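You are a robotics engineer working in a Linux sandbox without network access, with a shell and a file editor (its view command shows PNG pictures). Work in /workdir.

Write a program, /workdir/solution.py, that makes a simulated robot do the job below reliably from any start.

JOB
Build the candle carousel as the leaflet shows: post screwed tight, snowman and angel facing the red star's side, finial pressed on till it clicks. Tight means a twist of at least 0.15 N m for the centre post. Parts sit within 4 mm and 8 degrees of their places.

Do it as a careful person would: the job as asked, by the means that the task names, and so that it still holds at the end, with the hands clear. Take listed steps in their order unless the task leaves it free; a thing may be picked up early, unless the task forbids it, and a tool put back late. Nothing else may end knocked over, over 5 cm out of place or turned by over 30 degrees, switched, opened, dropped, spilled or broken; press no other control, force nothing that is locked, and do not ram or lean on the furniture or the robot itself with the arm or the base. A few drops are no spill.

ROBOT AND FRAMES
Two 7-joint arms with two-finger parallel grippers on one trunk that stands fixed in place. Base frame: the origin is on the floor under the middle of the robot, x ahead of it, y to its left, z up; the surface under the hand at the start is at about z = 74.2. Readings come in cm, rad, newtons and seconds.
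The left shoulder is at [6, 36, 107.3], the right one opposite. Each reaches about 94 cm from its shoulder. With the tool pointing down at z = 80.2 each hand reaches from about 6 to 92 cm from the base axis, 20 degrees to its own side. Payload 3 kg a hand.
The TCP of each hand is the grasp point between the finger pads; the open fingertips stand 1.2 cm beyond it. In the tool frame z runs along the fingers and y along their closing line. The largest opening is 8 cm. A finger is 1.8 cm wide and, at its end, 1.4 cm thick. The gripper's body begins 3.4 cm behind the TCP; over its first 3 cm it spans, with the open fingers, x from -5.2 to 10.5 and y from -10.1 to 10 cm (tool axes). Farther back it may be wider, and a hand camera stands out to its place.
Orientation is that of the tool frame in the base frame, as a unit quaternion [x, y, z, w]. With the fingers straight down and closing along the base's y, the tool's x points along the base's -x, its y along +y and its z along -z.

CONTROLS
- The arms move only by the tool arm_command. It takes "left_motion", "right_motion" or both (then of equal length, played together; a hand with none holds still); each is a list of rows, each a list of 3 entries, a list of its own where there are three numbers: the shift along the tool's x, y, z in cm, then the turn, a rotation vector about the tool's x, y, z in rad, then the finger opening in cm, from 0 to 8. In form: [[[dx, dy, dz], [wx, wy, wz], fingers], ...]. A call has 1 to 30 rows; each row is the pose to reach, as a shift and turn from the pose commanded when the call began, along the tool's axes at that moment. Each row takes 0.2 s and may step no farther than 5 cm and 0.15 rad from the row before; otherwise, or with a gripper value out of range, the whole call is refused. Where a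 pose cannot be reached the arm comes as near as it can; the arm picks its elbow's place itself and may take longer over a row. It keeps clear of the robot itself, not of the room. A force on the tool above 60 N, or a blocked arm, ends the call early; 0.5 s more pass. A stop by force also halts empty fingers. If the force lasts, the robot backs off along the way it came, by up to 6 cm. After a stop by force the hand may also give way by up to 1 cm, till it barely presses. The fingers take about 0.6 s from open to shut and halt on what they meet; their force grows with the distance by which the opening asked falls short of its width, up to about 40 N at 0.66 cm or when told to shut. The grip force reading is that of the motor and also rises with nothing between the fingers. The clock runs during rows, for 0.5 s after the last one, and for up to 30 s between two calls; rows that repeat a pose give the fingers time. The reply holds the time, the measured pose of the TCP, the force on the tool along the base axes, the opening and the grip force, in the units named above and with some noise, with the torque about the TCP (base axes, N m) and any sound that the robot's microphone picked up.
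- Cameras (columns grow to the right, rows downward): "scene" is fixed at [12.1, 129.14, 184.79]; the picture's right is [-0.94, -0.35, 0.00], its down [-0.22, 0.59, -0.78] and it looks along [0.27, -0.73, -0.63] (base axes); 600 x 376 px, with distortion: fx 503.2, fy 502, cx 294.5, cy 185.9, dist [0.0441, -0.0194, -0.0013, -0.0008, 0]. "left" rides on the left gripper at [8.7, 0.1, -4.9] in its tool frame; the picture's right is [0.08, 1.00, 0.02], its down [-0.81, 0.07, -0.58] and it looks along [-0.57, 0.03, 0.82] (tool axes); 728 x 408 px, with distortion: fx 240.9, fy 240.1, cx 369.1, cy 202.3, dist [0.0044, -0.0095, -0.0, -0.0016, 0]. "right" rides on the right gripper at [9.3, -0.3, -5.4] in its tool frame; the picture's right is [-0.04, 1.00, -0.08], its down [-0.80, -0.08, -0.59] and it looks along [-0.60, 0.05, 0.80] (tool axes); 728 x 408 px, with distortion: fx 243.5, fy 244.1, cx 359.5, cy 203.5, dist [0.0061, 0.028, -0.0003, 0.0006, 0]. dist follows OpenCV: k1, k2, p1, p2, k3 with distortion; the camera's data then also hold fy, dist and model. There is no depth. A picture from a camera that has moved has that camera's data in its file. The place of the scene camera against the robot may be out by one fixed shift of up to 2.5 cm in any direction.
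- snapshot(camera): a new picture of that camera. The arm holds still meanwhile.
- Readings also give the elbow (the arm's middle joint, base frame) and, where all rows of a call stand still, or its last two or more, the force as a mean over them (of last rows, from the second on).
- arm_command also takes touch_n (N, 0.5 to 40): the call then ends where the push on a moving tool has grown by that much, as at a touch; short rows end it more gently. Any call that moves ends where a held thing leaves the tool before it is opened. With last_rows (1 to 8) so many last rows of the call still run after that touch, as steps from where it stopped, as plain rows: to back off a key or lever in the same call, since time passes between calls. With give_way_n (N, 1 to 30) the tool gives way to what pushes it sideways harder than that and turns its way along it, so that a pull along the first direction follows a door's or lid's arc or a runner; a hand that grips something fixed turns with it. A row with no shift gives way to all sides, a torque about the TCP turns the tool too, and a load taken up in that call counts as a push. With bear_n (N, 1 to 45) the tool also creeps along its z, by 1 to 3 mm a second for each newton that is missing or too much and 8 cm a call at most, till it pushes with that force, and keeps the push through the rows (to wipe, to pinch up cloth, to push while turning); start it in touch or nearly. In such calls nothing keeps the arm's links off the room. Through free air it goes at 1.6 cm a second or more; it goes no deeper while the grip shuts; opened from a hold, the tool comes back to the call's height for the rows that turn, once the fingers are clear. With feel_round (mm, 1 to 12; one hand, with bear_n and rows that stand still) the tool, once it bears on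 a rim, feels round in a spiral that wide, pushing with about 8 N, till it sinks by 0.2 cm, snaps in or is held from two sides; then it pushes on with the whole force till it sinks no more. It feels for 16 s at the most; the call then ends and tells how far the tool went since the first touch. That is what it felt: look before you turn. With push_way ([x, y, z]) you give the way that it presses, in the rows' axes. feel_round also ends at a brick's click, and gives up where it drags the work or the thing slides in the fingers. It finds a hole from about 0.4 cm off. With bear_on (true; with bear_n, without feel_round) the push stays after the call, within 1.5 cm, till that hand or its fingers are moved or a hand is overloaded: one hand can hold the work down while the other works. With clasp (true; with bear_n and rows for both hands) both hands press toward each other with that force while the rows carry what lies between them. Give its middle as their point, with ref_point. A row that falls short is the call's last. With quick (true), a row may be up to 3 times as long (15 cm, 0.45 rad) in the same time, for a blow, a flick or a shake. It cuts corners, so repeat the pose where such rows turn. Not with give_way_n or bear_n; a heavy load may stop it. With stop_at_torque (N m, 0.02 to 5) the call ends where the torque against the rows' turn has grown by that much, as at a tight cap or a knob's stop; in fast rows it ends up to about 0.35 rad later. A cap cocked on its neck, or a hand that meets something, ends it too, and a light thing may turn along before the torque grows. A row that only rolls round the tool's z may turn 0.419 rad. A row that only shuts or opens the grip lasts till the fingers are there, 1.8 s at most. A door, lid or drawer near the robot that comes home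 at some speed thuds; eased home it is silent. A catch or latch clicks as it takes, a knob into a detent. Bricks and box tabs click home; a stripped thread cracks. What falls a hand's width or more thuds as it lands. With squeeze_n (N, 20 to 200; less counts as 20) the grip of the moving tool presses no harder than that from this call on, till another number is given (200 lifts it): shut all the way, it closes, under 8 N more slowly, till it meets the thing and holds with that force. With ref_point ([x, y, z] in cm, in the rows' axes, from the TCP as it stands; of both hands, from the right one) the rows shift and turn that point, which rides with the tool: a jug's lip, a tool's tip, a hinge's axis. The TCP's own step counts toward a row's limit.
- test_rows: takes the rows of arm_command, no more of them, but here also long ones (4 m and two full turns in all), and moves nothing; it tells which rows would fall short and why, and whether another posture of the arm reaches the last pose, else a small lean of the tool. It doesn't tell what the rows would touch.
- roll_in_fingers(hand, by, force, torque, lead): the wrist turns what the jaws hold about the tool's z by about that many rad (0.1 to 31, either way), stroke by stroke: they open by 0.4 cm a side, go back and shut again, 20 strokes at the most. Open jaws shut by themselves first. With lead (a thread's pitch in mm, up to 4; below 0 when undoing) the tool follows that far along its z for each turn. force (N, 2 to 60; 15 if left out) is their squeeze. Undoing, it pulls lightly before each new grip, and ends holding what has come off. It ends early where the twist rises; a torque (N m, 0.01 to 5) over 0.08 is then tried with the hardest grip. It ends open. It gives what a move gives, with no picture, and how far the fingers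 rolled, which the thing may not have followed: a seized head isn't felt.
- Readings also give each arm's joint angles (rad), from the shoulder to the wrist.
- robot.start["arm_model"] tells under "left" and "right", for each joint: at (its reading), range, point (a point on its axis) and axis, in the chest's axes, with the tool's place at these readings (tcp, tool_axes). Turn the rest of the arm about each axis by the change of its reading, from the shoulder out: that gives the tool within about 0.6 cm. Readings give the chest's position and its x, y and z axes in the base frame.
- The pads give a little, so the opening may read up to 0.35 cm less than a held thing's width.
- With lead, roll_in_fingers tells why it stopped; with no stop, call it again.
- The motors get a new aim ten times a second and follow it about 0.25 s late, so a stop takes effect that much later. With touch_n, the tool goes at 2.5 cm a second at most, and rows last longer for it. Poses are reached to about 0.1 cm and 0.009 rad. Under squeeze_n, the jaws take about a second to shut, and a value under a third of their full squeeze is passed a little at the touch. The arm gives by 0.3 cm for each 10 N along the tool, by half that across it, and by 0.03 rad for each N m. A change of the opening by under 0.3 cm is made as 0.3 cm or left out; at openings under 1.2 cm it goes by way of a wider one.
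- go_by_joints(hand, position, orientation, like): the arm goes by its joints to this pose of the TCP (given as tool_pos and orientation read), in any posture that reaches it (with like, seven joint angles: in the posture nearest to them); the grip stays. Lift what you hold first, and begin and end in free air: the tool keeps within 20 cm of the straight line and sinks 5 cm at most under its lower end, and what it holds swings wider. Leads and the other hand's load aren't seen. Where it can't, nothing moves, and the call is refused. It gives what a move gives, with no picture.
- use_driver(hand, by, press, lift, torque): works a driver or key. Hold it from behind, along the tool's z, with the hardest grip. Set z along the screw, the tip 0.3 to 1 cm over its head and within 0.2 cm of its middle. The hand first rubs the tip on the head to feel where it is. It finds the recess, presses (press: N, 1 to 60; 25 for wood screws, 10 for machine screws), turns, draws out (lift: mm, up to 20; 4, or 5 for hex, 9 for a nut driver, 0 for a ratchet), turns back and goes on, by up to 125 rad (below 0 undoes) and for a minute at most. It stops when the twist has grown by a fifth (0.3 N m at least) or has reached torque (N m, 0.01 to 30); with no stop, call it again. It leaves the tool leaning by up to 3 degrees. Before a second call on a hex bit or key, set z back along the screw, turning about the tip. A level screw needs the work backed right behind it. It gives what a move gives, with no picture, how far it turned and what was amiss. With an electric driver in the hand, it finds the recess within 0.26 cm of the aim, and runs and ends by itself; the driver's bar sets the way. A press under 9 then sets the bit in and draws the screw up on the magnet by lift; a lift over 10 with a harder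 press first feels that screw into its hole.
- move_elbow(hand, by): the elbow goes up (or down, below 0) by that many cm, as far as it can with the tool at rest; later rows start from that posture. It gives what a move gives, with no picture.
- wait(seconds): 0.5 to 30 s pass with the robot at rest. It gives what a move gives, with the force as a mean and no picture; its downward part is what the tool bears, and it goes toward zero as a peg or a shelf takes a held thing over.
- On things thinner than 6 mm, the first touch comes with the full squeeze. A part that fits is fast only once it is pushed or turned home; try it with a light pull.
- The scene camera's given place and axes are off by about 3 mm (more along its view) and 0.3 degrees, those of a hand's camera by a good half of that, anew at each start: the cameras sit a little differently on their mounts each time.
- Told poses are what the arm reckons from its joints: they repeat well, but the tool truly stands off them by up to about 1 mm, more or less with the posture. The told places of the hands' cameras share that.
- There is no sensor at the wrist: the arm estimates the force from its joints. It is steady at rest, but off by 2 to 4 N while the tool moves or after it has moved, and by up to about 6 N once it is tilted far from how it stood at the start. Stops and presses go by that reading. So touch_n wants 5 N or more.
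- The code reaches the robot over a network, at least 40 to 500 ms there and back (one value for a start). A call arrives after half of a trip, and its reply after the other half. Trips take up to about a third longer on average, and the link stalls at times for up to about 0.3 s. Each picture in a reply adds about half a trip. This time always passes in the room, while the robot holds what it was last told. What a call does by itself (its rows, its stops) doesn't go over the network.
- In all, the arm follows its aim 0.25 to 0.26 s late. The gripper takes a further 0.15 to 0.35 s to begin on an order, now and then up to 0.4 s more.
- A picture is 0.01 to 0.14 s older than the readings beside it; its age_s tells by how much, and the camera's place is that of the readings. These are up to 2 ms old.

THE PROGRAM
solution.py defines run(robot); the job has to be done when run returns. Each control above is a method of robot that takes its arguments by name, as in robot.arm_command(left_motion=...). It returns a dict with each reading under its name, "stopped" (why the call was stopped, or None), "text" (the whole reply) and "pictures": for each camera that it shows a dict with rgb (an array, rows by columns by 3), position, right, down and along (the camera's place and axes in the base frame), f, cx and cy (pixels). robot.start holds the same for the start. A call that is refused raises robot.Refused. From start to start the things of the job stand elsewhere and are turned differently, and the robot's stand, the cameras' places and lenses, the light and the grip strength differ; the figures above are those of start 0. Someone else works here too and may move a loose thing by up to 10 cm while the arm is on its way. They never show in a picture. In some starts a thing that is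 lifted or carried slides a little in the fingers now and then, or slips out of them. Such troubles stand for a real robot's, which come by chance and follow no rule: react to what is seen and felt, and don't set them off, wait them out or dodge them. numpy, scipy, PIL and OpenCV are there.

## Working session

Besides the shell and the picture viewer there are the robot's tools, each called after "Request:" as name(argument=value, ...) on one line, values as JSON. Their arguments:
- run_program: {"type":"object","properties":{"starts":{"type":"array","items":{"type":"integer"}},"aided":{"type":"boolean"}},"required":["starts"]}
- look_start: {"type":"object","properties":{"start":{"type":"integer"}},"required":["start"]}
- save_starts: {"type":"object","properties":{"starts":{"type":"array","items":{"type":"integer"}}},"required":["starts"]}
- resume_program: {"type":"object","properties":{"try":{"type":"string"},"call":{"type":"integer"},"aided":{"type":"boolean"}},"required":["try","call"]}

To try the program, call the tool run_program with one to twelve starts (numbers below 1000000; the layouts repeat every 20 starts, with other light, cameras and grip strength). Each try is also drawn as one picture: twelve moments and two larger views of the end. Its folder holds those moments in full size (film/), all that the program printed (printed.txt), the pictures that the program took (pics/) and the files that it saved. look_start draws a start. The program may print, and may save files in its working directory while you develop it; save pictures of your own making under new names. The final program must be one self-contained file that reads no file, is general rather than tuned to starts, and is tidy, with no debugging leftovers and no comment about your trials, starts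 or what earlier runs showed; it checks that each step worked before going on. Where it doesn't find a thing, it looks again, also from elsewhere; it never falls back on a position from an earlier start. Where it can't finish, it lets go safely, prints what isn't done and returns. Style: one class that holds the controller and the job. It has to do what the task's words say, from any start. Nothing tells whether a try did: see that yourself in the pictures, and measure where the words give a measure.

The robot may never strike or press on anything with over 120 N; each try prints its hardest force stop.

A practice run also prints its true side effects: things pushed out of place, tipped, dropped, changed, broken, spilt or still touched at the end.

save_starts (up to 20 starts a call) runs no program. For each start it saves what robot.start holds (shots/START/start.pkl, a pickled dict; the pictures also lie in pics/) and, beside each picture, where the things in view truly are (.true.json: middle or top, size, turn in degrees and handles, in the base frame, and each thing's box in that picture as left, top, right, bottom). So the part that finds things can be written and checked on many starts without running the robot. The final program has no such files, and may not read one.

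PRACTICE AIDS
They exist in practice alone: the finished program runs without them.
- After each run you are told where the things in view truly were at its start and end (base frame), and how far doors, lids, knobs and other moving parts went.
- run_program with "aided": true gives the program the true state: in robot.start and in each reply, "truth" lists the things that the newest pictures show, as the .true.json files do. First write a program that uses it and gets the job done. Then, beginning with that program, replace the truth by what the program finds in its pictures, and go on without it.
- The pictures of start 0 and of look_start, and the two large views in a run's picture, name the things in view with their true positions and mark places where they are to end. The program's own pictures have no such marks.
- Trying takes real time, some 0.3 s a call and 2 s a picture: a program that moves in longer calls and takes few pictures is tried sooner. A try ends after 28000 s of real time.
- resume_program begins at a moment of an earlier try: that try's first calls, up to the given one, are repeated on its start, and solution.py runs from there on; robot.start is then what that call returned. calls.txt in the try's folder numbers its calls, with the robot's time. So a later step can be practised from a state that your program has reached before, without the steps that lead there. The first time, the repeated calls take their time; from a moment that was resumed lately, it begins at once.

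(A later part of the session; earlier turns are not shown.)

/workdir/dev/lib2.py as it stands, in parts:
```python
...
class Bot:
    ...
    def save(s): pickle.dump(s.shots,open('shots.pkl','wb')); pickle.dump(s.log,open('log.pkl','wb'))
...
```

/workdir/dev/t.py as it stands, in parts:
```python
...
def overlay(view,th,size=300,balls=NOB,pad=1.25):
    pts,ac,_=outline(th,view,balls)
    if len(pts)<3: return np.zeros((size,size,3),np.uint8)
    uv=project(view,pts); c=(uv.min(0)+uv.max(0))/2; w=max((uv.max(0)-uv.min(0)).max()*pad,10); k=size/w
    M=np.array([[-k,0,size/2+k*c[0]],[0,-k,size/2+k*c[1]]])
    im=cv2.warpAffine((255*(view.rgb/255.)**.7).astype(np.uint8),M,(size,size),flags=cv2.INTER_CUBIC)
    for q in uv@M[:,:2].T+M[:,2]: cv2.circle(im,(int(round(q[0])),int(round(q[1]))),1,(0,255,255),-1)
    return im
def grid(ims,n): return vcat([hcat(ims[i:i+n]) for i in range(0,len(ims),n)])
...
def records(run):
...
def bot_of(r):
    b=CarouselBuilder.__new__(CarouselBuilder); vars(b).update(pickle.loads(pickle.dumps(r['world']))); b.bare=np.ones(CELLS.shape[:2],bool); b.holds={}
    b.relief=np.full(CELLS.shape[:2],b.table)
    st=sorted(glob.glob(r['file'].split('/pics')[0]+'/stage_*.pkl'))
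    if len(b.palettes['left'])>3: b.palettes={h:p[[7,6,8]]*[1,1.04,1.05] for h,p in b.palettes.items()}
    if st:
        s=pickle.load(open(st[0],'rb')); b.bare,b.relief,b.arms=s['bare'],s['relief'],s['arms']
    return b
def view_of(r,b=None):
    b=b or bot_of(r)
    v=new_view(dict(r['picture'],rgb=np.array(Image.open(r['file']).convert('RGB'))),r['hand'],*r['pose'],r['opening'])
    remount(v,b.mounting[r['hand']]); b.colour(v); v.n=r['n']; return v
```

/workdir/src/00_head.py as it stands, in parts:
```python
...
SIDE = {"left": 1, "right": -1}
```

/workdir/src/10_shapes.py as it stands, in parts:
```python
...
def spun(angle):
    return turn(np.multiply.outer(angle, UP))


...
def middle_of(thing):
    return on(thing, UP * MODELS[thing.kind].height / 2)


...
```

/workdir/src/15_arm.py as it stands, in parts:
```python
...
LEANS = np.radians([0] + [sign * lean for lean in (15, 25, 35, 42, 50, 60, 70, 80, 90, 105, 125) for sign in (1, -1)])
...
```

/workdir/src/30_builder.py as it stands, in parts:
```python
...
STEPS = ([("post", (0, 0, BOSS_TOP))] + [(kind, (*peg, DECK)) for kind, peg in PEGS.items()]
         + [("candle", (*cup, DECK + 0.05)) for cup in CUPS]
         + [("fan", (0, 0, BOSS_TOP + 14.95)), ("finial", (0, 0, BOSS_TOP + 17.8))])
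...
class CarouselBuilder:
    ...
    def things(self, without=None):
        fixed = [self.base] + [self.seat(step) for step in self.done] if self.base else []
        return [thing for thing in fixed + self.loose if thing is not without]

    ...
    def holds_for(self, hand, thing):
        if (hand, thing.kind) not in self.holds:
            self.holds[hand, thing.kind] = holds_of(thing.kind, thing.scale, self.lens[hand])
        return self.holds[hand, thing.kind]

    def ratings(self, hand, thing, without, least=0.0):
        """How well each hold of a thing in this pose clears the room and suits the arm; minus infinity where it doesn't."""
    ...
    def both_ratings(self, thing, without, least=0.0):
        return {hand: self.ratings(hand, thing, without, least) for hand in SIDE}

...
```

```bash
cd /workdir && sed -n 431,1000p src/30_builder.py
```

```text
    def plan(self, thing, hand, start, end):
        """The best hold that suits both ratings, or None; a round part may turn about its axis on the way."""
        turns = range(1 if thing.faced else len(SPINS))
        total = np.array([start + np.roll(end, -k, 2) for k in turns])
        if not np.isfinite(total.max()):
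            return None
        k, *index = np.unravel_index(total.argmax(), total.shape)
        holds, index = self.holds_for(hand, thing), tuple(index)
        return SimpleNamespace(hand=hand, place=holds.places[index], rot=holds.rots[index[1:]], width=holds.width[index],
                               opening=holds.opening[index], spin=SPINS[k], score=total.max(), index=index)

    def best_plan(self, thing, starts, ends):
        plans = [self.plan(thing, hand, starts[hand], ends[hand]) for hand in SIDE]
        return max(filter(None, plans), key=lambda plan: plan.score + 0.5 * (plan.hand == self.active), default=None)

    def both_ratings(self, thing, without, least=0.0):
        return {hand: self.ratings(hand, thing, without, least) for hand in SIDE}

    # Handling

    def grasp(self, thing, plan, squeeze=200):
        """Takes hold of a thing, after a last look that it is still there."""
        hand, place, rot = plan.hand, thing.rot @ plan.place + thing.foot, thing.rot @ plan.rot
        log(self, "grasp", thing.kind, hand, "way", plan.index[0], "lean", round(np.degrees(LEANS[plan.index[1]])), "score", round(plan.score, 2))  # DEV
        self.fingers(hand, plan.opening)
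        self.travel(hand, place - 5.5 * rot[:, 2], rot)
        view, balls = self.look(hand), screens(self.things(thing))
        seen = fit(thing, [view], balls, np.eye(7)[:2] * 0.3)
        log_fit(self, f"pregrasp d{apart(seen, thing):.2f}e{edge_match(seen, [view], balls):.2f}", rated(seen, [view], balls), [view])  # DEV
        gone = len(outline(thing, view, balls)[0]) > 30 and (edge_match(seen, [view], balls) < 0.35 or apart(seen, thing) > 0.45)
        if gone and not (self.doubted and apart(self.doubted, thing) < 0.3):
            self.doubted = moved(thing, 0, np.eye(3))
            raise RuntimeError(f"the {thing.kind} has moved")
        if self.glide(hand, place - 0.8 * rot[:, 2], rot, touch=7):
            self.glide(hand, place, rot, 0.25, 6)
        if np.linalg.norm(self.pose(hand)[0] - place) > 0.5:
            self.back_off(hand)
            raise RuntimeError(f"the fingers were stopped short of the {thing.kind}")
        self.fingers(hand, 0, squeeze_n=squeeze)
        log(self, "width", self.opening(hand), round(plan.width, 2), "off", self.pose(hand)[0] - place)  # DEV
        if not max(0.2, plan.width - 0.6) < self.opening(hand) < plan.width + 0.4:
            self.fingers(hand, plan.opening)
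            self.back_off(hand)
            raise RuntimeError(f"the fingers didn't close on the {thing.kind} as planned")
        place, rot = self.pose(hand)
        self.held = moved(thing, -place @ rot, rot.T)
        self.held = moved(self.held, 0, swing(self.held.rot[:, 2], self.held.rot[:, 2] * (1, 0, 1)))
        self.held.foot[1] = 0
        self.forget(thing)

    def back_off(self, hand):
        place, rot = self.pose(hand)
        self.glide(hand, place - 5.5 * rot[:, 2], touch=15)

    def let_go(self, opening):
        thing, self.held = self.carried(), None
        self.release_to_room(thing)
        self.fingers(self.active, opening)
        self.back_off(self.active)

    def check_hold(self):
        """Takes a picture of the held part, and follows it where it has slid; returns the picture."""
        view, (place, rot) = self.look(self.active), self.pose(self.active)
        log_fit(self, "believed", self.carried(), [view])  # DEV
        seen = slid(self.carried(), view, place, rot)
        log_fit(self, "inhand here m%.2f %s" % (DEBUG[0].match, "SLID" if seen is DEBUG[1] else ""), DEBUG[1], [view])  # DEV
        self.held = moved(seen, -place @ rot, rot.T)
        return view

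    def lift(self, thing, plan):
        self.grasp(thing, plan)
        if thing.kind == "base":
            self.base = None
        if not self.glide(plan.hand, self.pose(plan.hand)[0] + (2 if thing.kind == "base" else 3.2) * UP, touch=20):
            raise RuntimeError(f"the {thing.kind} doesn't come free")

    def tool_for(self, goal, height):
        """The tool's pose that holds the part this high above a goal."""
        rot = goal.rot @ self.held.rot.T
        return goal.foot + height * UP - rot @ self.held.foot, rot

    def lower(self, goal, rim=0.0):
        """Lowers the held part towards a goal till it touches; returns how far above the goal that is."""
        for height, step, touch in ((rim + 0.9, 0.4, 7), (rim + 0.45, 0.15, 6), (-0.8, 0.15, 5.5)):
            if not self.glide(self.active, *self.tool_for(goal, height), step, touch):
                break
        log(self, "lowered", self.carried().foot - goal.foot, self.state[self.active + "_contact_force"], bool(self.state["stopped"]))  # DEV
        log_fit(self, "touch", self.carried(), [])  # DEV
        return self.carried().foot[2] - goal.foot[2]

    def carry(self, thing, goal, plan):
        """Moves a thing to a pose on the bare table."""
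        self.lift(thing, plan)
        goal = thing_at(goal.kind, goal.foot, goal.rot @ plan.spin, goal.scale)
        self.travel(plan.hand, *self.tool_for(goal, 2))
        self.lower(goal)
        self.let_go(plan.opening)

    def rests(self, part):
        """Poses in which a part can wait on a free spot: those standing, and those lying."""
        side = 1 if part.foot[1] > self.base.foot[1] else -1
        spot = self.free_spot((self.home[0] - 19, 26 * side), 9 if part.kind in ("post", "fan") else 4, part)
        yaws, roll = spun(np.radians(np.arange(0, 360, 45))), levelled(part).rot.T @ part.rot
        standing = yaws[::1 if part.faced else 8]
        lying = yaws @ turn([0, LYING[part.kind][0], 0]) @ roll if LYING[part.kind] and not stands(part) else []
        return [[resting(part.kind, spot, rot, part.scale, part.faced) for rot in rots] for rots in (standing, lying)]

    def put_aside(self, part, starts, ends=None):
        """Moves a part to a free spot, posed so that a hold rated in ends will do next; tells whether that can be done."""
        upright = None
        for rests in self.rests(part):
            options = []
            for rest in rests:
                there = self.both_ratings(rest, part)
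                upright, first = upright or there, self.best_plan(part, starts, there)
                second, roundabout = self.best_plan(part, there, ends or there), self.best_plan(part, there, upright)
                if first and (second or roundabout):
                    options.append((first.score + (second.score if second else roundabout.score - 9), rest, first))
            if options:
                self.carry(part, *max(options, key=lambda option: option[0])[1:])
                return True
        return False

    def make_room(self, thing, reach):
        """Moves the nearest loose part within reach of a thing out of the way; tells whether there was one to move."""
        bulk = bulk_of(thing)
        gaps = [((ball_gaps(bulk[:, :3], balls_of(other)) - bulk[:, 3]).min(), other) for other in self.loose if other is not thing]
        for gap, other in sorted(gaps, key=lambda pair: pair[0]):
            if gap < reach and self.inspect(other) and self.put_aside(other, self.both_ratings(other, other)):
                return True
        return False

    def recover(self):
        """After a mishap: sets down what is held, and frees the hand."""
        try:
            if self.held:
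                part = self.carried()
                if part.kind != "base" and self.glide(self.active, self.pose(self.active)[0] + 5 * UP):
                    side = SIDE[self.active]
                    spot = self.free_spot((self.home[0] - 19, 24 * side), 9 if part.kind == "fan" else 4, None)
                    part = resting(part.kind, spot, part.rot, part.scale, part.faced)
                    self.travel(self.active, *self.tool_for(part, 3))
        except RuntimeError as trouble:
            print(f"While setting a part down: {trouble}.")
        if self.held:
            self.glide(self.active, self.pose(self.active)[0] - 25 * UP, touch=6)
            self.let_go(self.opening(self.active) + 1.2)

    # The job

    def fetch_base(self):
        """Stands the base where both hands can reach round it, its star towards the robot."""
        for _ in range(3):
            if not self.make_room(self.base, 0.8):
                break
        self.inspect_base()
        goal = thing_at("base", self.free_spot((46, 0), 12 * self.base.scale, self.base), spun(-1.0), self.base.scale)
        starts, ends = (self.from_above(self.both_ratings(base, self.base)) for base in (self.base, goal))
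        plan = self.best_plan(self.base, starts, ends)
        if plan:
            self.carry(self.base, goal, plan)
            self.inspect_base()

    @staticmethod
    def from_above(ratings):
        """Only the holds straight along the part's axis."""
        straight = np.resize(PAD_SPOTS[:, 0] == 0, len(ratings["left"]))[:, None, None] & (LEANS == 0)[:, None]
        return {hand: np.where(straight, table, -np.inf) for hand, table in ratings.items()}

    def mount(self, step):
        """Gets a step's part onto its seat, and sees it there."""
        kind, fastened = step[0], step[0] not in ("post", "finial")
        for attempt in range(7):
            part = self.locate(self.seat(step))
            seat = self.seat(step)
            off = part.foot - seat.foot
            started = np.linalg.norm(off[:2]) < 0.6 and -0.6 < off[2] < SINKS[kind] * part.scale - 0.25 and part.rot[2, 2] > 0.99
            askew = abs(wrapped(heading(part.rot[:, 0]) - heading(seat.rot[:, 0]))) * part.faced
            log(self, "mount", kind, off, started, round(np.degrees(askew), 1))  # DEV
            if started and fastened and off[2] < 0.45 and askew < np.radians(3.5 + 0.5 * attempt):
                self.forget(part)
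                self.done.append(step)
                return
            starts, ends = self.both_ratings(part, part), self.both_ratings(seat, part)
            if kind == "post":
                ends = self.from_above(ends)
            if started and askew < 0.3:
                part.rot, part.faced = part.rot if part.faced else seat.rot, True
                starts = self.both_ratings(part, part)
            plan = self.best_plan(part, starts, ends)
            if not plan or plan.score < 2 and not started and self.room_round(part) < 8:
                if self.put_aside(part, starts, ends) or not plan and self.make_room(part, 6):
                    continue
            if not plan:
                starts = self.both_ratings(part, part, -0.5)
                plan = self.best_plan(part, starts, ends)
                if not plan and self.put_aside(part, starts, ends):
                    continue
            if not plan:
                raise RuntimeError(f"there is no way to take the {kind}")
            if started and askew < 0.3:
                self.grasp(part, plan)
                self.sink(thing_at(kind, (*self.carried().foot[:2], seat.foot[2]), seat.rot, seat.scale), 0)
            else:
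                self.lift(part, plan)
                self.insert(step, plan)
            self.fasten(step, plan)
            fastened = True
        raise RuntimeError(f"the {kind} doesn't sit right")

    def insert(self, step, plan):
        """Brings the held part over its seat, checks both in a picture, and sets it in."""
        for _ in range(3):
            goal, rim = self.seat(step), SINKS[step[0]] * self.base.scale
            goal.rot = goal.rot @ plan.spin
            self.travel(plan.hand, *self.tool_for(goal, rim + 2.2))
            if self.track_base([self.check_hold()], screens(self.things() + [self.carried()])):
                goal.foot, goal.rot = self.seat(step).foot, self.base.rot @ plan.spin if goal.faced else goal.rot
                self.clicked = False
                return self.find_thread(goal, rim) if step[0] == "post" else self.sink(goal, rim)
        raise RuntimeError("the base is not where it was")

    def sink(self, goal, rim):
        """Lowers the held part into its seat, feeling round for it where it lands on the rim."""
        height = self.lower(goal, rim if rim else -0.6)
        for width in (4, 7):
            if height > 0.6:
                self.press(self.active, 8, feel_round=width)
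                height = self.carried().foot[2] - goal.foot[2]
                log(self, "felt", self.carried().foot - goal.foot, self.state["stopped"])  # DEV
                log_fit(self, "felt", self.carried(), [])  # DEV
            if height > 0.6:
                height = self.lower(goal, height)
        if abs(height) > 0.6:
            raise RuntimeError(f"the {goal.kind} doesn't go into its seat")

    def find_thread(self, goal, rim):
        """Taps the post on the stud, first beside the thread and then round it, till it drops in."""
        def tap(offset):
            return self.lower(moved(goal, offset, np.eye(3)), rim)

        top = max(tap(offset) for offset in 0.45 * rays(2))
        for offset in np.r_[[(0, 0, 0)], 0.15 * rays(6), 0.28 * rays(12), 0.42 * rays(16)]:
            if top - 0.8 < tap(offset) < top - 0.22:
                return
        raise RuntimeError("the post doesn't find its thread")

    def fasten(self, step, plan):
        """Screws down the post, presses the finial till it clicks, and lets go of any part."""
        hand = plan.hand
        if step[0] == "finial":
            for force in (18, 30, 45, 45):
                if not self.clicked:
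                    self.press(hand, force)
        if step[0] == "post":
            post, self.held = self.carried(), None
            self.release_to_room(post)
            for _ in range(2):
                self.command("roll_in_fingers", hand=hand, by=14.5, force=20, lead=1.2)
            self.fingers(hand, plan.opening)
            self.back_off(hand)
            post.foot[2] = self.seat(step).foot[2]
            return self.tighten(step)
        self.let_go(plan.opening)
        if step[0] == "finial" and not self.clicked:
            raise RuntimeError("the finial didn't click")

    def tighten(self, step):
        """Turns the post by its bulb, pressing the base to the table, till the wrist has felt enough twist."""
        for push, squeeze in ((0.35, 26), (0.55, 34)):
            post = self.locate(self.seat(step))
            if apart(post, self.seat(step)) > 0.6:
                break
            tables = self.both_ratings(post, post)
            for table in tables.values():
                table[:] = np.min([np.roll(table, k, 2) for k in range(3)], 0)
                table[np.arange(len(table)) != len(PAD_SPOTS)] = -np.inf
            plan = self.best_plan(post, tables, tables)
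            if not plan:
                break
            self.grasp(post, plan, squeeze)
            hand, twists = plan.hand, []
            place, rot = self.pose(hand)
            self.glide(hand, place - push * UP, rot, 0.2, None)
            for _ in range(3):
                place, rot = self.pose(hand)
                self.glide(hand, place, spun(-0.16) @ rot, 0.2, None)
                twists.append(self.state[hand + "_wrist_torque"][2])
                log(self, "turned", self.state[hand + "_contact_force"], self.state[hand + "_wrist_torque"], yaws(self))  # DEV
            self.release_to_room(self.carried())
            self.held = None
            self.fingers(hand, plan.opening)
            twist = twists[-1] - self.state[hand + "_wrist_torque"][2]
            log(self, "twist", twist, self.state[hand + "_contact_force"], self.state[hand + "_wrist_torque"])  # DEV
            self.back_off(hand)
            if twist >= LEAST_TWIST:
                self.rise += post.foot[2] - self.seat(step).foot[2]
                return
        raise RuntimeError("the post is not tight")

    def review(self):
        """Looks the carousel over; a part that has left its seat is to be mounted again."""
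        views = next(itertools.islice(self.close_views(self.base), 2, None))
        if not self.track_base(views, screens(self.things())):
            raise RuntimeError("the base is not where it was")
        for step in list(self.done):
            self.done.remove(step)
            part, balls = self.seat(step), screens(self.things())
            seen = rated(fit(part, views, balls, freedom_of(part, 0.3, 0.001)), views, balls)
            log_fit(self, "review", seen, views)  # DEV
            if step[0] in ON_POST or seen.match >= LEAST_MATCH and apart(seen, part) < 0.45:
                self.done.append(step)
            else:
                self.loose.append(part)

    def persist(self, action, *arguments):
        """Does something, recovering from mishaps and trying again a few times."""
        for attempt in range(6):
            try:
                if attempt:
                    self.recover()
                    self.inspect_base()
                return action(*arguments)
            except RuntimeError as trouble:
                print(f"Trouble: {trouble}.")
                log(self, "TROUBLE", trouble)  # DEV
        raise RuntimeError("it failed too often")

    def build(self):
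        try:
            self.survey()
            self.persist(self.fetch_base)
            for step in STEPS:
                log_stage(self)  # DEV
                if step[0] == "fan":
                    self.persist(self.review)
                for due in STEPS[:STEPS.index(step) + 1]:
                    if due not in self.done:
                        self.persist(self.mount, due)
        except RuntimeError as trouble:
            print(f"Giving up: {trouble}.")
        for tidy in (self.recover, lambda: self.active and self.park(self.active)):
            try:
                tidy()
            except RuntimeError as trouble:
                print(f"While clearing the hands: {trouble}.")
        left = [step[0] for step in STEPS if step not in self.done]
        print("Not done: " + ", ".join(left) + "." if left else "The carousel is built.")


def run(robot):
    return dev_run(robot)  # DEV
    CarouselBuilder(robot).build()
```

```bash
cd /workdir && cat dev/hooks.py dev/t.py dev/lg.sh dev/track.py dev/build.py; ls runs | tail -15; ls runs/019_start20
```

```text
import pickle, time, traceback
np.set_printoptions(precision=2, suppress=True, linewidth=220)
DEV = SimpleNamespace(file=None, n=0, truth=[], calls=0, t0=time.time())


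def log(bot, *words):
    if DEV.file is None:
        DEV.file = open("log.txt", "w")
    print("%4d %5.0f" % (DEV.calls, bot.state["t"]), *words, file=DEV.file, flush=True)


def log_call(bot, control, arguments):
    DEV.calls += 1
    DEV.truth = bot.state.get("truth", [])
    s = bot.state
    extra = [l[:150] for l in s["text"].split("\n") if not l.startswith(("left_", "right_", "chest", "t:", "left j", "right j", "stops so far")) and "as much as was asked" not in l]
    if extra:
        log(bot, "   .", control, *extra)


def true_of(kind, near):
    ts = [t for t in DEV.truth if t["name"].split()[-1].replace("wheel", "fan") == kind]
    return min(ts, key=lambda t: np.linalg.norm(t["centre"] - near), default=None)


def yaws(bot):
    return [t["yaw"] for t in (true_of("post", np.zeros(3)), true_of("base", np.zeros(3))) if t]


def slim(bot):
    return {k: v for k, v in bot.state.items() if k.startswith(("left_", "right_")) or k == "t"}


def world(bot):
    return {k: v for k, v in vars(bot).items() if k not in ("robot", "state", "holds", "relief", "bare", "arms")} | {"state": slim(bot)}


def log_view(bot, view, reply):
    DEV.calls += 1
    DEV.truth = reply.get("truth", [])
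    view.n = DEV.calls
    p = dict(reply["pictures"][view.hand]); p.pop("rgb")
    with open("views.pkl", "ab") as f:
        pickle.dump(dict(n=view.n, hand=view.hand, picture=p, pose=bot.pose(view.hand), opening=bot.opening(view.hand), truth=DEV.truth, world=world(bot)), f)


def log_fit(bot, tag, thing, views):
    if thing is None:
        return log(bot, tag, "None")
    t = true_of(thing.kind, middle_of(thing))
    tilt = np.degrees(np.arccos(thing.rot[2, 2].clip(-1, 1)))
    yaw = np.degrees(heading(thing.rot[:, 0]))
    text = "%s %s %s t%.0f" % (tag, thing.kind, middle_of(thing), tilt) + (" y%.1f" % yaw if thing.faced else "")
    text += "".join(" %s%.2f" % (k[0], getattr(thing, k)) for k in ("match", "paint", "certainty") if hasattr(thing, k))
    if t:
        text += " | err %s t%d" % (middle_of(thing) - t["centre"], t["tilt"])
        if thing.faced and t["tilt"] < 20:
            text += " dy%.1f" % np.degrees(wrapped(np.radians(yaw - t["yaw"])))
    log(bot, "  ", text)


def log_stage(bot):
    with open("stage_%d.pkl" % DEV.calls, "wb") as f:
        pickle.dump({k: v for k, v in vars(bot).items() if k not in ("robot", "state", "holds")} | {"state": slim(bot)}, f)
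    log(bot, "STAGE", len(bot.done), "real %.0f cpu %.0f" % (time.time() - DEV.t0, time.process_time()))


def dev_run(robot):
    DEV.file, DEV.calls, DEV.t0 = None, 0, time.time()
    bot = CarouselBuilder(robot)
    try:
        bot.build()
    except Exception:
        print(traceback.format_exc()[-900:])
    log_stage(bot)
import sys,pickle,glob,time
sys.path.insert(0,'/workdir/dev')
for f in sorted(glob.glob('/workdir/src/*.py')): exec(compile(open(f).read(),f,'exec'))
from cam import hcat,vcat,save
np.set_printoptions(precision=3, suppress=True, linewidth=200)
NOB=np.zeros((0,4))
def overlay(view,th,size=300,balls=NOB,pad=1.25):
    pts,ac,_=outline(th,view,balls)
    if len(pts)<3: return np.zeros((size,size,3),np.uint8)
    uv=project(view,pts); c=(uv.min(0)+uv.max(0))/2; w=max((uv.max(0)-uv.min(0)).max()*pad,10); k=size/w
    M=np.array([[-k,0,size/2+k*c[0]],[0,-k,size/2+k*c[1]]])
    im=cv2.warpAffine((255*(view.rgb/255.)**.7).astype(np.uint8),M,(size,size),flags=cv2.INTER_CUBIC)
    for q in uv@M[:,:2].T+M[:,2]: cv2.circle(im,(int(round(q[0])),int(round(q[1]))),1,(0,255,255),-1)
    return im
def grid(ims,n): return vcat([hcat(ims[i:i+n]) for i in range(0,len(ims),n)])
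def survey(run,talk=True):
    S=pickle.load(open(f'/workdir/runs/{run}/shots.pkl','rb')); V=[]; T={}
    for s in S:
        h,p=list(s['pictures'].items())[0]; st=s['state']
        V.append(new_view(p,h,np.array(st[h+'_tool_pos']),Rotation.from_quat(st[h+'_orientation']).as_matrix(),st[h+'_gripper_width']))
        for t in s['truth']:
            k=t['name'].split()[-1].replace('wheel','fan'); k=t['name'] if k=='board' else k
            T[(k,tuple(np.round(t['centre'][:2])) if k=='candle' else 0)]=t
    t=T['base',0]
    th=thing_at('base',[*t['centre'][:2],t['foot_top_z'][0]],spun(np.radians(t['yaw'])),t['size'][0]/20.1)
    tp=lattice(np.arange(38,80,3),np.arange(-45,56,3),[th.foot[2]]).reshape(-1,3)
    for v in V: classify(v,PALETTE,tp)
    th=fit(th,V,[],np.diag([1,1,1,0,0,.1,.05]))
    for h in SIDE:
        pal=learnt_palette([v for v in V if v.hand==h],th)
        for v in V:
            if v.hand==h: classify(v,pal,tp)
    th,E=calibrate(th,V)
    for v in V: remount(v,E[v.hand])
    if talk: print(run,th.foot-[*t['centre'][:2],t['foot_top_z'][0]],round(th.scale*20/t['size'][0],3),*[e*[1,1,1,57,57,57] for e in E.values()])
    return V,th,T
SHOW=np.array([(255,0,0),(0,200,0),(0,80,255),(255,255,255),(0,0,0),(255,230,0),(170,110,50),(90,110,120)])
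def classes(v): return ((v.shares/255.@(SHOW-60)+60).clip(0,255)*(0.4+.6*v.open[...,None])).astype(np.uint8)[::-1,::-1]
exec(open('/workdir/dev/hooks.py').read())
from PIL import Image
def log(bot,*w): print(*w)
def records(run):
    d=sorted(glob.glob(f'/workdir/runs/{run}*'))[0]; R=[]
    with open(d+'/views.pkl','rb') as f:
        try:
            while 1: R.append(pickle.load(f))
        except EOFError: pass
    P=sorted((p for p in glob.glob(d+'/pics/*.png') if '/000_' not in p),key=lambda p:int(p.split('/')[-1].split('_')[0]))
    for r,p in zip(R,P[len(P)-len(R):] if len(P)>len(R) else P): r['file']=p
    return {r['n']:r for r in R}
def bot_of(r):
    b=CarouselBuilder.__new__(CarouselBuilder); vars(b).update(pickle.loads(pickle.dumps(r['world']))); b.bare=np.ones(CELLS.shape[:2],bool); b.holds={}
    b.relief=np.full(CELLS.shape[:2],b.table)
    st=sorted(glob.glob(r['file'].split('/pics')[0]+'/stage_*.pkl'))
    if len(b.palettes['left'])>3: b.palettes={h:p[[7,6,8]]*[1,1.04,1.05] for h,p in b.palettes.items()}
    if st:
        s=pickle.load(open(st[0],'rb')); b.bare,b.relief,b.arms=s['bare'],s['relief'],s['arms']
    return b
def view_of(r,b=None):
    b=b or bot_of(r)
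    v=new_view(dict(r['picture'],rgb=np.array(Image.open(r['file']).convert('RGB'))),r['hand'],*r['pose'],r['opening'])
    remount(v,b.mounting[r['hand']]); b.colour(v); v.n=r['n']; return v
#!/bin/bash
# lg.sh RUN FROM TO
awk -v a=${2:-0} -v b=${3:-9999} '$1>=a && $1<=b' /workdir/runs/$1/log.txt | grep -v -E "believed|inspect2|  touch |stock" | sed -E 's/ +/ /g; s/\[ /[/g; s/ \]/]/g' | cut -c1-${4:-150}
exec(open('/workdir/dev/t.py').read())
R=records(sys.argv[1]); last={}
for n,r in R.items():
    for t in r['truth']:
        k=t['name'].split()[-1]
        if k in sys.argv[2:]:
            c=np.r_[t['centre'],t['tilt']/10]
            if k not in last or np.abs(c-last[k][0]).max()>.45: print(n,'(prev %s)'%last.get(k,(0,0))[1],k,t['centre'],'tilt',t['tilt'],'yaw',t['yaw']); last[k]=[c,n]
            last[k][1]=n
import sys,glob
text=''.join(open(f).read() for f in sorted(glob.glob('/workdir/src/*.py')))
if 'final' in sys.argv:
    text=''.join(l for l in text.splitlines(True) if not l.rstrip().endswith('# DEV'))
    while '\n\n\n\n' in text: text=text.replace('\n\n\n\n','\n\n\n')
else:
    text+=open('/workdir/dev/hooks.py').read()
    for a in sys.argv[1:]: text+=open(a).read()
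open('/workdir/solution.py','w').write(text)
compile(text,'solution.py','exec'); print(len(text.splitlines()),'lines')
018_start20
018_start22
018_start25
018_start28
018_start37
019_start15
019_start20
019_start21
019_start22
019_start23
019_start24
019_start25
019_start26
019_start28
019_start37
calls.txt
film
film.png
log.txt
pics
printed.txt
solution.py
stage_122.pkl
stage_158.pkl
stage_253.pkl
stage_59.pkl
views.pkl
```

```bash
cd /workdir && bash dev/lg.sh runs/019_start20 1 400 170 | grep -v "arm_command\|go_by" | tail -40
```

```text
awk: fatal: cannot open file `/workdir/runs/runs/019_start20/log.txt' for reading: No such file or directory
```

```bash
cd /workdir && bash dev/lg.sh 019_start20 150 260 170 | head -40; cat runs/019_start20/printed.txt
```

```text
 156 445 track base [46.06 0.35 76.19] t0 y-100.1 m0.49 p0.83 | err [-0.04 -0.05 0.09] t0 dy-0.1
 158 448 track base [46.07 0.34 76.19] t0 y-100.2 m0.49 p0.78 | err [-0.03 -0.06 0.09] t0 dy-0.2
 158 448 inspect3 tree [51. -0.53 80.] t0 m0.56 p0.76 | err [0. -0.03 0.1] t0
 158 448 mount tree [0.06 0.01 0.14] True 0.0
 158 448 STAGE 2 real 396 cpu 37
 166 464 inspect3 angel [61.28 -31.28 75.51] t93 y-11.3 m0.63 p0.70 c1.74 | err [-0.02 0.02 0.11] t93
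 166 464 mount angel [17.72 -24.38 -0.84] False 89.0
 166 464 TROUBLE there is no way to take the angel
 175 531 track base [46.08 0.36 76.19] t0 y-100.3 m0.51 p0.77 | err [-0.02 -0.04 0.09] t0 dy-0.3
 183 548 inspect3 angel [61.29 -31.31 75.47] t94 y-11.2 m0.64 p0.72 c1.45 | err [-0.01 -0.01 0.07] t93
 183 548 mount angel [17.72 -24.43 -0.87] False 89.1
 183 548 TROUBLE there is no way to take the angel
 192 604 track base [46.08 0.36 76.19] t0 y-100.3 m0.49 p0.84 | err [-0.02 -0.04 0.09] t0 dy-0.3
 200 620 inspect3 angel [61.29 -31.32 75.47] t93 y-11.4 m0.64 p0.72 c1.44 | err [-0.01 -0.02 0.07] t93
 200 620 mount angel [17.72 -24.44 -0.88] False 88.9
 200 620 TROUBLE there is no way to take the angel
 209 678 track base [46.09 0.35 76.19] t0 y-100.3 m0.49 p0.84 | err [-0.01 -0.05 0.09] t0 dy-0.3
 217 693 inspect3 angel [61.27 -31.29 75.49] t93 y-11.4 m0.65 p0.71 c1.44 | err [-0.03 0.01 0.09] t93
 217 693 mount angel [17.69 -24.4 -0.86] False 88.9
 217 693 TROUBLE there is no way to take the angel
 226 749 track base [46.04 0.36 76.19] t0 y-100.3 m0.49 p0.84 | err [-0.06 -0.04 0.09] t0 dy-0.3
 234 764 inspect3 angel [61.27 -31.3 75.49] t94 y-11.2 m0.65 p0.72 c1.47 | err [-0.03 -0. 0.09] t93
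 234 764 mount angel [17.75 -24.42 -0.86] False 89.0
 234 764 TROUBLE there is no way to take the angel
 243 820 track base [46.06 0.36 76.19] t0 y-100.3 m0.49 p0.83 | err [-0.04 -0.04 0.09] t0 dy-0.3
 251 836 inspect3 angel [61.3 -31.31 75.46] t93 y-11.3 m0.65 p0.73 c1.39 | err [-0. -0.01 0.06] t93
 251 836 mount angel [17.75 -24.43 -0.89] False 88.9
 251 836 TROUBLE there is no way to take the angel
 253 868 STAGE 2 real 839 cpu 226
Trouble: there is no way to take the angel.
Trouble: there is no way to take the angel.
Trouble: there is no way to take the angel.
Trouble: there is no way to take the angel.
Trouble: there is no way to take the angel.
Trouble: there is no way to take the angel.
Giving up: it failed too often.
Not done: angel, snowman, candle, candle, candle, candle, fan, finial.
```

```bash
cd /workdir && cat > dev/a20.py <<'E'
exec(open('/workdir/dev/t.py').read())
R=records('019_start20'); ns=[n for n in R if 158<n<185]; print(ns)
b=bot_of(R[ns[4]]); ang=[t for t in b.loose if t.kind=='angel'][0]
V=[view_of(R[n],b) for n in ns[:4]]
save('/tmp/a.png',grid([overlay(v,ang,450,pad=3) for v in V],2))
for t in b.things(): print(t.kind,middle_of(t),t.rot[:,2])
print(ang.rot,b.table, ang.faced, ang.scale)
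E
python dev/a20.py
```

```text
[162, 164, 166, 171, 175, 179, 181, 183]
base [46.07  0.34 76.19] [0. 0. 1.]
post [46.07  0.34 86.28] [0. 0. 1.]
tree [50.95 -0.54 79.86] [0. 0. 1.]
angel [ 61.28 -31.28  75.51] [-0.24 -0.97 -0.06]
snowman [ 61.58 -16.49  78.31] [0. 0. 1.]
candle [ 51.83 -19.81  78.58] [0. 0. 1.]
candle [ 66.01 -19.32  78.66] [0. 0. 1.]
candle [ 59.23 -19.92  78.53] [0. 0. 1.]
candle [ 69.61 -18.9   78.47] [0. 0. 1.]
fan [69.85 34.   76.49] [0. 0. 1.]
finial [55.97 38.8  76.22] [-0.92 -0.38  0.1 ]
[[ 0.81  0.54 -0.24]
 [-0.16 -0.18 -0.97]
 [-0.57  0.82 -0.06]] 74.33055417612607 True 0.9539279561055134
```

View /tmp/a.png

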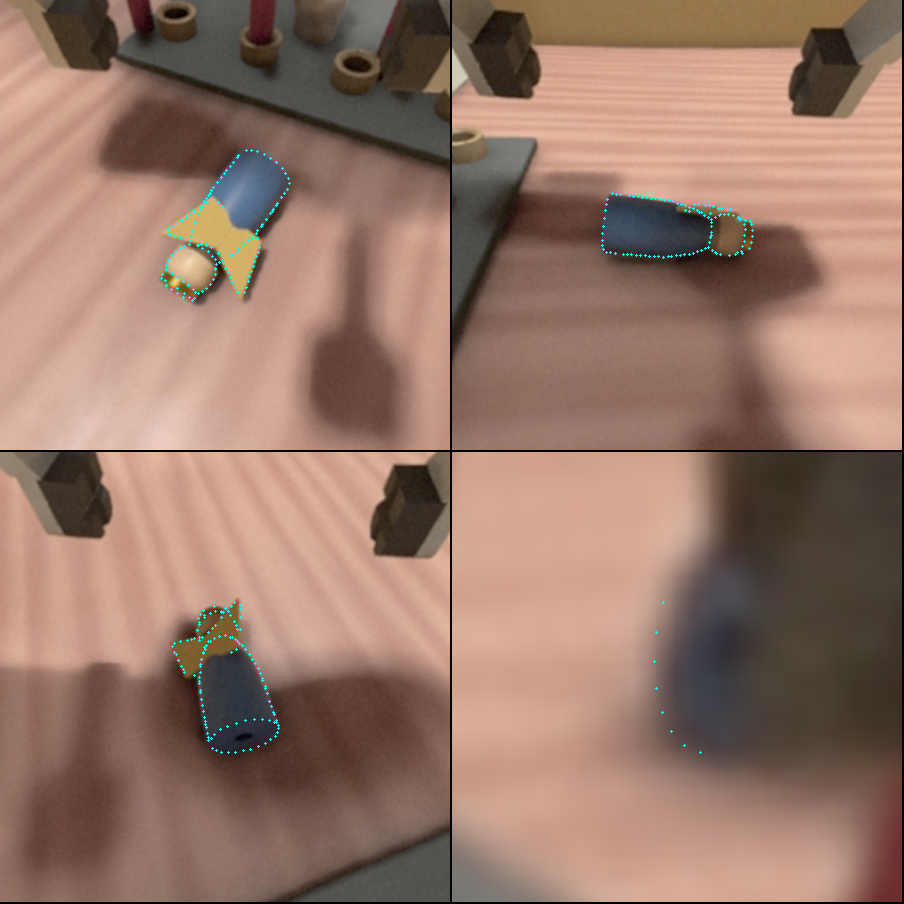

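```bash
cd /workdir && cat > dev/a20.py <<'E'
exec(open('/workdir/dev/t.py').read())
R=records('019_start20')
b=bot_of(R[171]); ang=[t for t in b.loose if t.kind=='angel'][0]
def show(name,tab):
    print(name)
    for li in np.argsort(LEANS):
        s=''.join('.' if not np.isfinite(tab[:,li,k]).any() else '0123456789abcdefghijk'[tab[:,li,k].argmax()] for k in range(24))
        if s.strip('.'): print('%5.0f'%np.degrees(LEANS[li]),s)
show('merit',b.holds_for('right',ang).merit)
st=b.both_ratings(ang,ang)
for h in SIDE: show('start '+h,st[h])
seat=b.seat(STEPS[2]); en=b.both_ratings(seat,ang)
for h in SIDE: show('end '+h,en[h])
rests=b.rests(ang); print(rests[0][0].foot)
for r in rests[0][::2]:
    show('rest',b.ratings('right',r,ang))
E
python dev/a20.py
```

```text
merit
 -125 011220002211002211011220
 -105 012220002221002221012220
  -90 002220002220002220002220
  -80 002220002220002220002220
  -70 002222022220002220002220
  -60 002222022220002220002220
  -50 012277077221007220002270
  -42 1122a828a221118221112281
  -35 1144.fdf.44111h4411144h1
  -25 444..fcf..444hh.44444.hh
  -15 hdg..fcf..gdhhh..geg..hh
    0 .gg..hfh..gg.hh..geg..hh
   15 ggg..hfh..gggdg..ece..gd
   25 4gg.55555.gg455..ece..55
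   35 11g5511155g11155.ede.551
   42 1193311133911133b929b331
   50 007330003370013377077331
   60 003330003330003333033330
   70 003330003330003333033330
   80 003330003330003330003330
   90 003330003330003330003330
  105 003331013330013330003331
  125 003311011330011330003311
start left
start right
 -125 ........b...............
 -105 ........bb..............
  -90 ........44..............
  -80 ........44..............
  -70 ........a4..............
   42 ....................bb..
   50 ....................bb..
   60 ....................bb..
   70 ....................b5..
   80 ....................55..
   90 .....................5..
end left
end right
  -80 .................h......
  -70 fh...............ghh....
  -60 fhh..............gdg....
  -50 hhh4.............4dg....
  -42 ..h...............g2....
  -35 ..4...............44....
  -25 ..h................g....
  -15 ..g................g....
   15 .......h................
   25 .......55..g.55.........
   35 ...........eehh.........
   42 ...........eegg.........
   50 ...........eeg..........
   60 ...........ggg..........
[ 44.5  -29.    74.33]
rest
  -70 ..........h......ddd..f.
  -60 ..........h......ddd..f.
  -50 hhh..ffh.4h1...44d3d44h.
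  -42 hhh..ffh.221...2211122h.
  -35 fgg..fdf.441...4411144hf
  -25 544..fcf..44....44444.hh
  -15 hdg..fcf..gdhhh..geg..hh
    0 .gg..hfh..gg.hh..geg..hh
   15 ggg..hfh..gggdg.......gd
   25 ....55555.gg45d.........
   35 ..g..gdg..geegg.........
   42 ..g..geg..g.gg..........
rest
  -70 ..........hhfff.........
  -60 ..........hhfff.........
  -50 fh.4.f...4h133h44.hh..hf
  -42 fh.2.f...22111h22.hg..hf
  -35 5h.4.f...44111h44hdg4.hf
  -25 4dh..f....444hh.4hd44.hh
  -15 hdh..fcf..gdhhh..geg..hh
    0 .gg..hfh...g.hh..geg..hh
   15 ggg..hfh.........ece..gd
   25 4gg.5gd5..............55
   35 eeg..gdg..............gg
   42 eeg...gg..............gg
rest
  -70 .....hfh..h...........f.
  -60 .....fff..h...........f.
  -50 ...4.fff.4h.hfh..ddh.4h3
  -42 ...2.f2f.2h.hfh..gdh.2h1
  -35 ...4.fdf.4ghffh..g5h.4h1
  -25 .....fcf..dh5hh.444g..hh
  -15 hdg..fcf..gdhhh..geg..hh
    0 .gg..hfh..gg.hh..geg..hh
   15 ggg.......gggdg..ece..gd
   25 4gg..............ece..dg
   35 eeg...........g..ede..gg
   42 ge............g..eee..g.
rest
  -70 fhh...................ff
  -60 fhh...................ff
  -50 31h4..hf..hhfh.44d...4h3
  -42 1122..hf..hhfh.221...2h1
  -35 1144.fdf..gg5f.441...4h1
  -25 444..hcf..444hh.44....hh
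  -15 hdg..fcf..gdhhh..geg..hh
    0 .gg..hfh..gg.hh..geg...h
   15 .....hfh..gggdg..ece....
   25 ..........gg455..gce....
   35 ..........geegg..ede....
   42 ..........geegg...ge....
```

```bash
cd /workdir && for s in 15 22 23 26 28; do echo == $s; awk '/STAGE 3/,/STAGE 4/' runs/019_start$s/log.txt | grep -E "grasp|width|mount|TROUBLE|lowered|felt \[|inspect[3-6]|inhand" | grep -v pregrasp | sed -E 's/ +/ /g; s/\[ /[/g; s/ \]/]/g' | cut -c1-130; done
```

```text
== 15
 232 614 inspect3 snowman [60.16 -7.04 78.1] t0 y92.0 m0.70 p0.60 c1.26 | err [0.06 0.06 0.] t0 dy0.0
 232 614 mount snowman [16.62 -18.93 -1.63] False 172.8
 232 614 grasp snowman left way 11 lean -35 score 3.08
 239 632 width 1.4 1.5 off [0. -0.03 0.05]
 245 659 inhand here m0.45 snowman [43.57 11.86 83.2] t0 y-80.6 m0.45 p0.33 | err [0.07 0.06 -0.] t1 dy9.4
 248 667 lowered [0.06 -0.02 -0.11] [1.3, -0.1, 1.5] True
 266 713 inspect3 snowman [43.49 11.78 79.65] t0 y-92.0 m0.64 p0.54 c0.86 | err [0.09 -0.02 -0.05] t0 dy-1.0
 266 713 mount snowman [-0.01 -0.13 -0.09] True 11.2
 266 713 grasp snowman left way 4 lean 42 score 3.54
 277 743 width 3.07 3.19 off [0.02 -0.03 -0.02]
 280 748 lowered [0.01 0.01 -0.11] [2.8, 2.5, 1.5] True
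 293 774 inspect3 snowman [43.51 11.78 79.64] t0 y-80.0 m0.66 p0.62 c1.29 | err [0.11 -0.02 -0.06] t0 dy-0.0
 293 774 mount snowman [-0.02 -0.15 -0.1] True 0.9
== 22
 230 549 inspect3 snowman [60.44 -17.89 77.31] t0 y50.0 m0.60 p0.43 c1.19 | err [0.04 0.01 0.11] t0 dy-1.0
 230 549 mount snowman [18.34 -21.09 -1.23] False 107.9
 230 549 grasp snowman right way 11 lean -25 score 3.24
 236 563 width 1.26 1.37 off [-0.05 0.02 0.09]
 242 590 inhand here m0.47 snowman [42.13 3.15 81.77] t0 y-57.9 m0.47 p0.31 | err [0.03 0.05 -0.03] t0 dy-0.9
 245 597 lowered [0.04 0.01 0.2] [0.6, -1.4, 0.6] True
 261 644 inspect3 snowman [42.09 3.11 78.64] t0 y-57.0 m0.62 p0.27 c0.50 | err [-0.01 0.01 -0.06] t0 dy-0.0
 261 644 mount snowman [-0.08 -0.18 0.1] True 1.1
== 23
 233 655 inspect3 snowman [82.49 -18.64 76.39] t0 y-80.0 m0.53 p0.53 c0.89 | err [0.09 0.06 0.09] t0 dy1.0
 233 655 mount snowman [41.36 -23.38 -2.17] False 6.4
 233 655 grasp snowman right way 11 lean -25 score 2.81
 239 671 width 1.26 1.36 off [0.01 0.04 0.04]
 245 694 inhand here m0.38 snowman [41.23 4.76 81.95] t0 y-73.4 m0.39 p0.36 | err [0.03 0.06 0.05] t1 dy0.6
 248 701 lowered [-0.03 -0.06 1.08] [1.8, -1.8, 2.2] True
 249 704 felt [0.04 0.04 0.05] stopped in row 6 (right hand): it sank and bears again, or is held from two sides; the commanded po
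 262 730 inspect3 snowman [41.05 4.7 78.54] t0 y-76.0 m0.62 p0.38 c0.86 | err [0.05 0.1 -0.06] t0 dy-1.0
 262 730 mount snowman [-0.08 -0.11 -0.02] True 2.1
== 26
 229 634 inspect3 snowman [75.49 -3.97 78.68] t0 y27.0 m0.64 p0.39 c1.24 | err [-0.01 -0.07 0.08] t0 dy0.0
 229 634 mount snowman [39.8 -12.69 -1.37] False 93.3
 229 634 grasp snowman left way 11 lean -25 score 2.68
 235 650 width 2.0 1.37 off [0.07 0.01 -0.02]
 237 654 TROUBLE the fingers didn't close on the snowman as planned
 256 709 inspect3 snowman [75.5 -3.95 78.68] t0 y30.0 m0.61 p0.40 c1.28 | err [0. -0.05 0.08] t0 dy-1.0
 256 709 mount snowman [39.83 -12.68 -1.37] False 96.5
 256 709 grasp snowman left way 11 lean -25 score 2.68
 262 723 width 2.0 1.37 off [0.01 0.04 -0.05]
 264 727 TROUBLE the fingers didn't close on the snowman as planned
 283 783 inspect3 snowman [75.56 -3.94 78.71] t0 y33.0 m0.65 p0.47 c0.73 | err [0.06 -0.04 0.11] t0 dy-1.0
 283 783 mount snowman [39.87 -12.67 -1.34] False 99.5
 283 783 grasp snowman left way 11 lean -25 score 2.68
 289 798 width 1.31 1.37 off [-0.01 -0.08 0.13]
 295 825 inhand here m0.35 snowman [35.71 8.74 83.46] t0 y-66.5 m0.43 p0.26 | err [0.01 -0.06 0.06] t1 dy-7.5
 298 832 lowered [-0. -0.12 0.01] [0.6, -1.9, -0.9] True
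 315 876 inspect3 snowman [35.58 8.66 80.01] t0 y-63.0 m0.61 p0.33 c0.53 | err [0.08 -0.04 -0.09] t0 dy-3.0
 315 876 mount snowman [-0.1 -0.1 -0.03] True 3.6
== 28
 261 631 inspect3 snowman [67.14 -0.61 78.26] t0 y-145.0 m0.63 p0.47 c1.14 | err [-0.06 -0.01 -0.04] t0 dy-1.0
 261 631 mount snowman [28.47 7.06 -1.5] False 71.9
 261 631 grasp snowman right way 11 lean -25 score 2.34
 267 645 width 1.33 1.45 off [0.01 0.03 0.02]
 273 659 inhand here m0.50 snowman [38.65 -7.6 83.1] t0 y-73.3 m0.51 p0.34 | err [-0.05 -0. -0.1] t0 dy-1.3
 276 666 lowered [0.03 -0.05 -0.01] [0.1, 0.2, 1.2] True
 291 716 inspect3 snowman [38.52 -7.74 79.75] t0 y-73.0 m0.66 p0.39 c0.74 | err [0.02 -0.04 -0.05] t0 dy-2.0
 291 716 mount snowman [-0.11 -0.11 -0.] True 0.3
```

```bash
cd /workdir && cat > dev/seats.py <<'E'
exec(open('/workdir/dev/t.py').read())
import collections
out=collections.defaultdict(list)
for d in sorted(glob.glob('/workdir/runs/019_*')):
    R=records(d.split('/')[-1]); r=R[max(R)]; T=r['truth']
    b=[t for t in T if t['name'].endswith('base')]
    if not b: continue
    b=b[0]; s=b['size'][0]/20.04; rot=spun(np.radians(b['yaw']))
    for t in T:
        k=t['name'].split()[-1]; p=(np.array(t['centre'])-[*b['centre'][:2],b['foot_top_z'][0]])@rot/s
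        if np.linalg.norm(p[:2])<9 and k!='base': 
            if k=='candle': k+=str(np.sign(p[:2]))
            out[k].append(np.r_[p[:2],(np.array(t['foot_top_z'])-b['foot_top_z'][0])/s])
    print(d[-2:],round(s,3),round(r['world']['base'].scale,3))
for k,v in out.items(): print(k,np.median(v,0),np.std(v,0),len(v), np.array(v)[:,2].round(2))
E
python dev/seats.py
```

```text
15 1.033 1.03
20 0.958 0.954
21 0.963 0.959
22 0.938 0.94
23 0.933 0.928
24 0.978 0.977
25 1.018 1.015
26 0.948 0.941
28 0.998 0.993
37 0.953 0.951
wheel [ 0.    0.05 17.86 20.67] [0.05 0.06 0.03 0.05] 9 [17.81 17.86 17.91 17.9  17.89 17.88 17.83 17.84 17.84]
tree [0.04 5.19 2.41 9.42] [0.05 0.04 0.06 0.05] 10 [2.42 2.5  2.39 2.35 2.46 2.45 2.46 2.32 2.4  2.31]
snowman [-4.74 -1.14  2.41  9.03] [0.05 0.06 0.06 0.05] 8 [2.42 2.35 2.46 2.45 2.46 2.32 2.4  2.31]
angel [ 4.71 -1.16  2.4   8.62] [0.05 0.05 0.06 0.04] 9 [2.42 2.39 2.35 2.46 2.45 2.46 2.32 2.4  2.31]
candle[1. 1.] [5.83 5.81 2.4  9.42] [0.04 0.05 0.16 0.17] 9 [2.42 2.39 2.35 2.46 2.86 2.46 2.32 2.4  2.31]
candle[-1.  1.] [-5.79  5.87  2.42  9.45] [0.03 0.08 0.2  0.19] 9 [2.42 2.39 2.35 2.79 2.76 2.46 2.32 2.81 2.31]
candle[-1. -1.] [-5.83 -5.75  2.42  9.43] [0.05 0.07 0.15 0.16] 9 [2.42 2.39 2.45 2.46 2.86 2.46 2.32 2.4  2.31]
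candle[ 1. -1.] [ 5.79 -5.81  2.42  9.45] [0.05 0.05 0.15 0.12] 9 [2.42 2.39 2.45 2.46 2.86 2.46 2.32 2.4  2.31]
post [ 0.    0.    2.81 21.85] [0.   0.   0.06 0.04] 10 [2.81 2.92 2.8  2.77 2.89 2.86 2.85 2.74 2.81 2.73]
finial [ 0.    0.   20.76 24.15] [0.   0.   0.05 0.07] 9 [20.72 20.77 20.79 20.79 20.76 20.83 20.67 20.74 20.67]
```

```bash
cd /workdir && for s in 24 28; do echo == $s; awk '/STAGE 4/,/STAGE 6/' runs/019_start$s/log.txt | grep -E "grasp|width|mount|TROUBLE|lowered|felt \[| \. " | grep -v pregrasp | sed -E 's/ +/ /g; s/\[ /[/g; s/ \]/]/g' | cut -c1-190; done; echo; awk '/STAGE 9/,0' runs/019_start21/log.txt | grep -v -E "inspect2|track|believed" | sed -E 's/ +/ /g; s/\[ /[/g; s/ \]/]/g' | cut -c1-330 | head -16
```

```text
== 24
 310 853 mount candle [17. -3.9 -1.47] False 0.0
 310 853 grasp candle right way 0 lean 0 score 4.4
 318 874 width 1.36 1.37 off [-0.02 -0.03 -0.04]
 326 891 lowered [0.03 -0.07 1.19] [0.7, -0.5, 0.7] True
 327 908 . arm_command the right tool went since the first touch: [0.0, 0.44, -0.57]
 327 908 felt [0.05 0.36 0.42] None
 341 969 mount candle [0.04 -0.05 0.46] True 0.0
 341 969 grasp candle right way 0 lean 0 score 4.4
 350 1023 width 1.36 1.37 off [-0.01 -0.01 0.04]
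 352 1026 lowered [-0. -0. 0.45] [0.1, 0.2, 0.8] True
 367 1063 mount candle [0.04 -0.12 0.4] True 0.0
 373 1075 mount candle [15.8 -10.09 -1.45] False 0.0
 373 1075 grasp candle right way 0 lean 25 score 4.27
 381 1090 width 1.36 1.37 off [-0.02 -0.03 -0.03]
 389 1109 lowered [0.04 0.03 0.91] [2.7, -0.8, 0.2] True
 390 1126 . arm_command the right tool went since the first touch: [0.04, -0.04, -0.54]
 390 1126 felt [0.15 0.02 0.32] None
 403 1154 mount candle [0.11 -0.02 0.36] True 0.0
== 28
 299 731 mount candle [15.15 9.44 -1.55] False 0.0
 299 731 grasp candle right way 0 lean -25 score 4.27
 307 750 width 1.41 1.39 off [0.07 0.07 -0.04]
 316 773 lowered [-0.02 -0.06 1.22] [1.3, -2.2, 1.3] True
 317 776 . arm_command the right tool went since the first touch: [-0.04, -0.06, -1.12] stopped in row 6 (right hand): it sank and bears again, or is held from two sides; the commanded pose 
 317 776 felt [0.01 -0.21 -0.07] stopped in row 6 (right hand): it sank and bears again, or is held from two sides; the commanded pose is now the measured one
 328 800 mount candle [0.17 -0.06 -0.01] True 0.0
 336 816 mount candle [22.22 -1.58 -1.58] False 0.0
 336 816 grasp candle right way 0 lean 25 score 4.27
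 345 835 width 1.41 1.39 off [-0.03 -0.02 0.03]
 353 850 lowered [0.04 0.03 0.32] [0.7, 1.4, -1.0] True
 368 885 mount candle [0.09 0.04 0.4] True 0.0

 506 1228 STAGE 9 real 1062 cpu 105
 515 1248 inspect3 finial [54.55 47.39 74.82] t84 m0.56 p0.89 | err [0.05 -0.01 0.22] t85
 515 1248 mount finial [6.48 44.44 -19.07] False 0.0
 515 1248 grasp finial left way 5 lean 50 score 3.34
 518 1254 pregrasp d0.12e0.43 finial [54.62 47.49 74.82] t84 m0.43 p0.90 | err [0.12 0.09 0.22] t85
 521 1260 width 1.89 1.98 off [0. 0. -0.]
 526 1274 inhand here m0.35 finial [47.43 1.43 98.65] t0 m0.37 p0.83 | err [0.13 0.23 0.05] t1
 529 1280 lowered [0.02 0.04 1.] [-0.1, 1.1, -2.5] True
 529 1280 touch finial [47.43 1.5 96.36] t0 | err [0.13 0.2 0.16] t2
 530 1298 . arm_command the left tool went since the first touch: [0.07, -0.12, 0.04]
 530 1298 felt [0.13 -0.05 0.14] None
 530 1298 felt finial [47.55 1.42 95.51] t0 | err [0.05 0.22 0.11] t1
 532 1301 . arm_command heard: snap stopped in row 6 (left hand): the force on the tool passed its limit at 75 N (the readings are from after the stop); the commanded pose is now the mea
 532 1301 TROUBLE the finial slipped out of the fingers
 550 1332 inspect3 finial [47.63 0.88 75.96] t84 m0.41 p0.48 | err [0.23 -0.42 -19.24] t0
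 552 1336 inspect4 finial [47.73 0.89 75.85] t84 m0.41 p0.44 | err [0.33 -0.41 -19.35] t0
```

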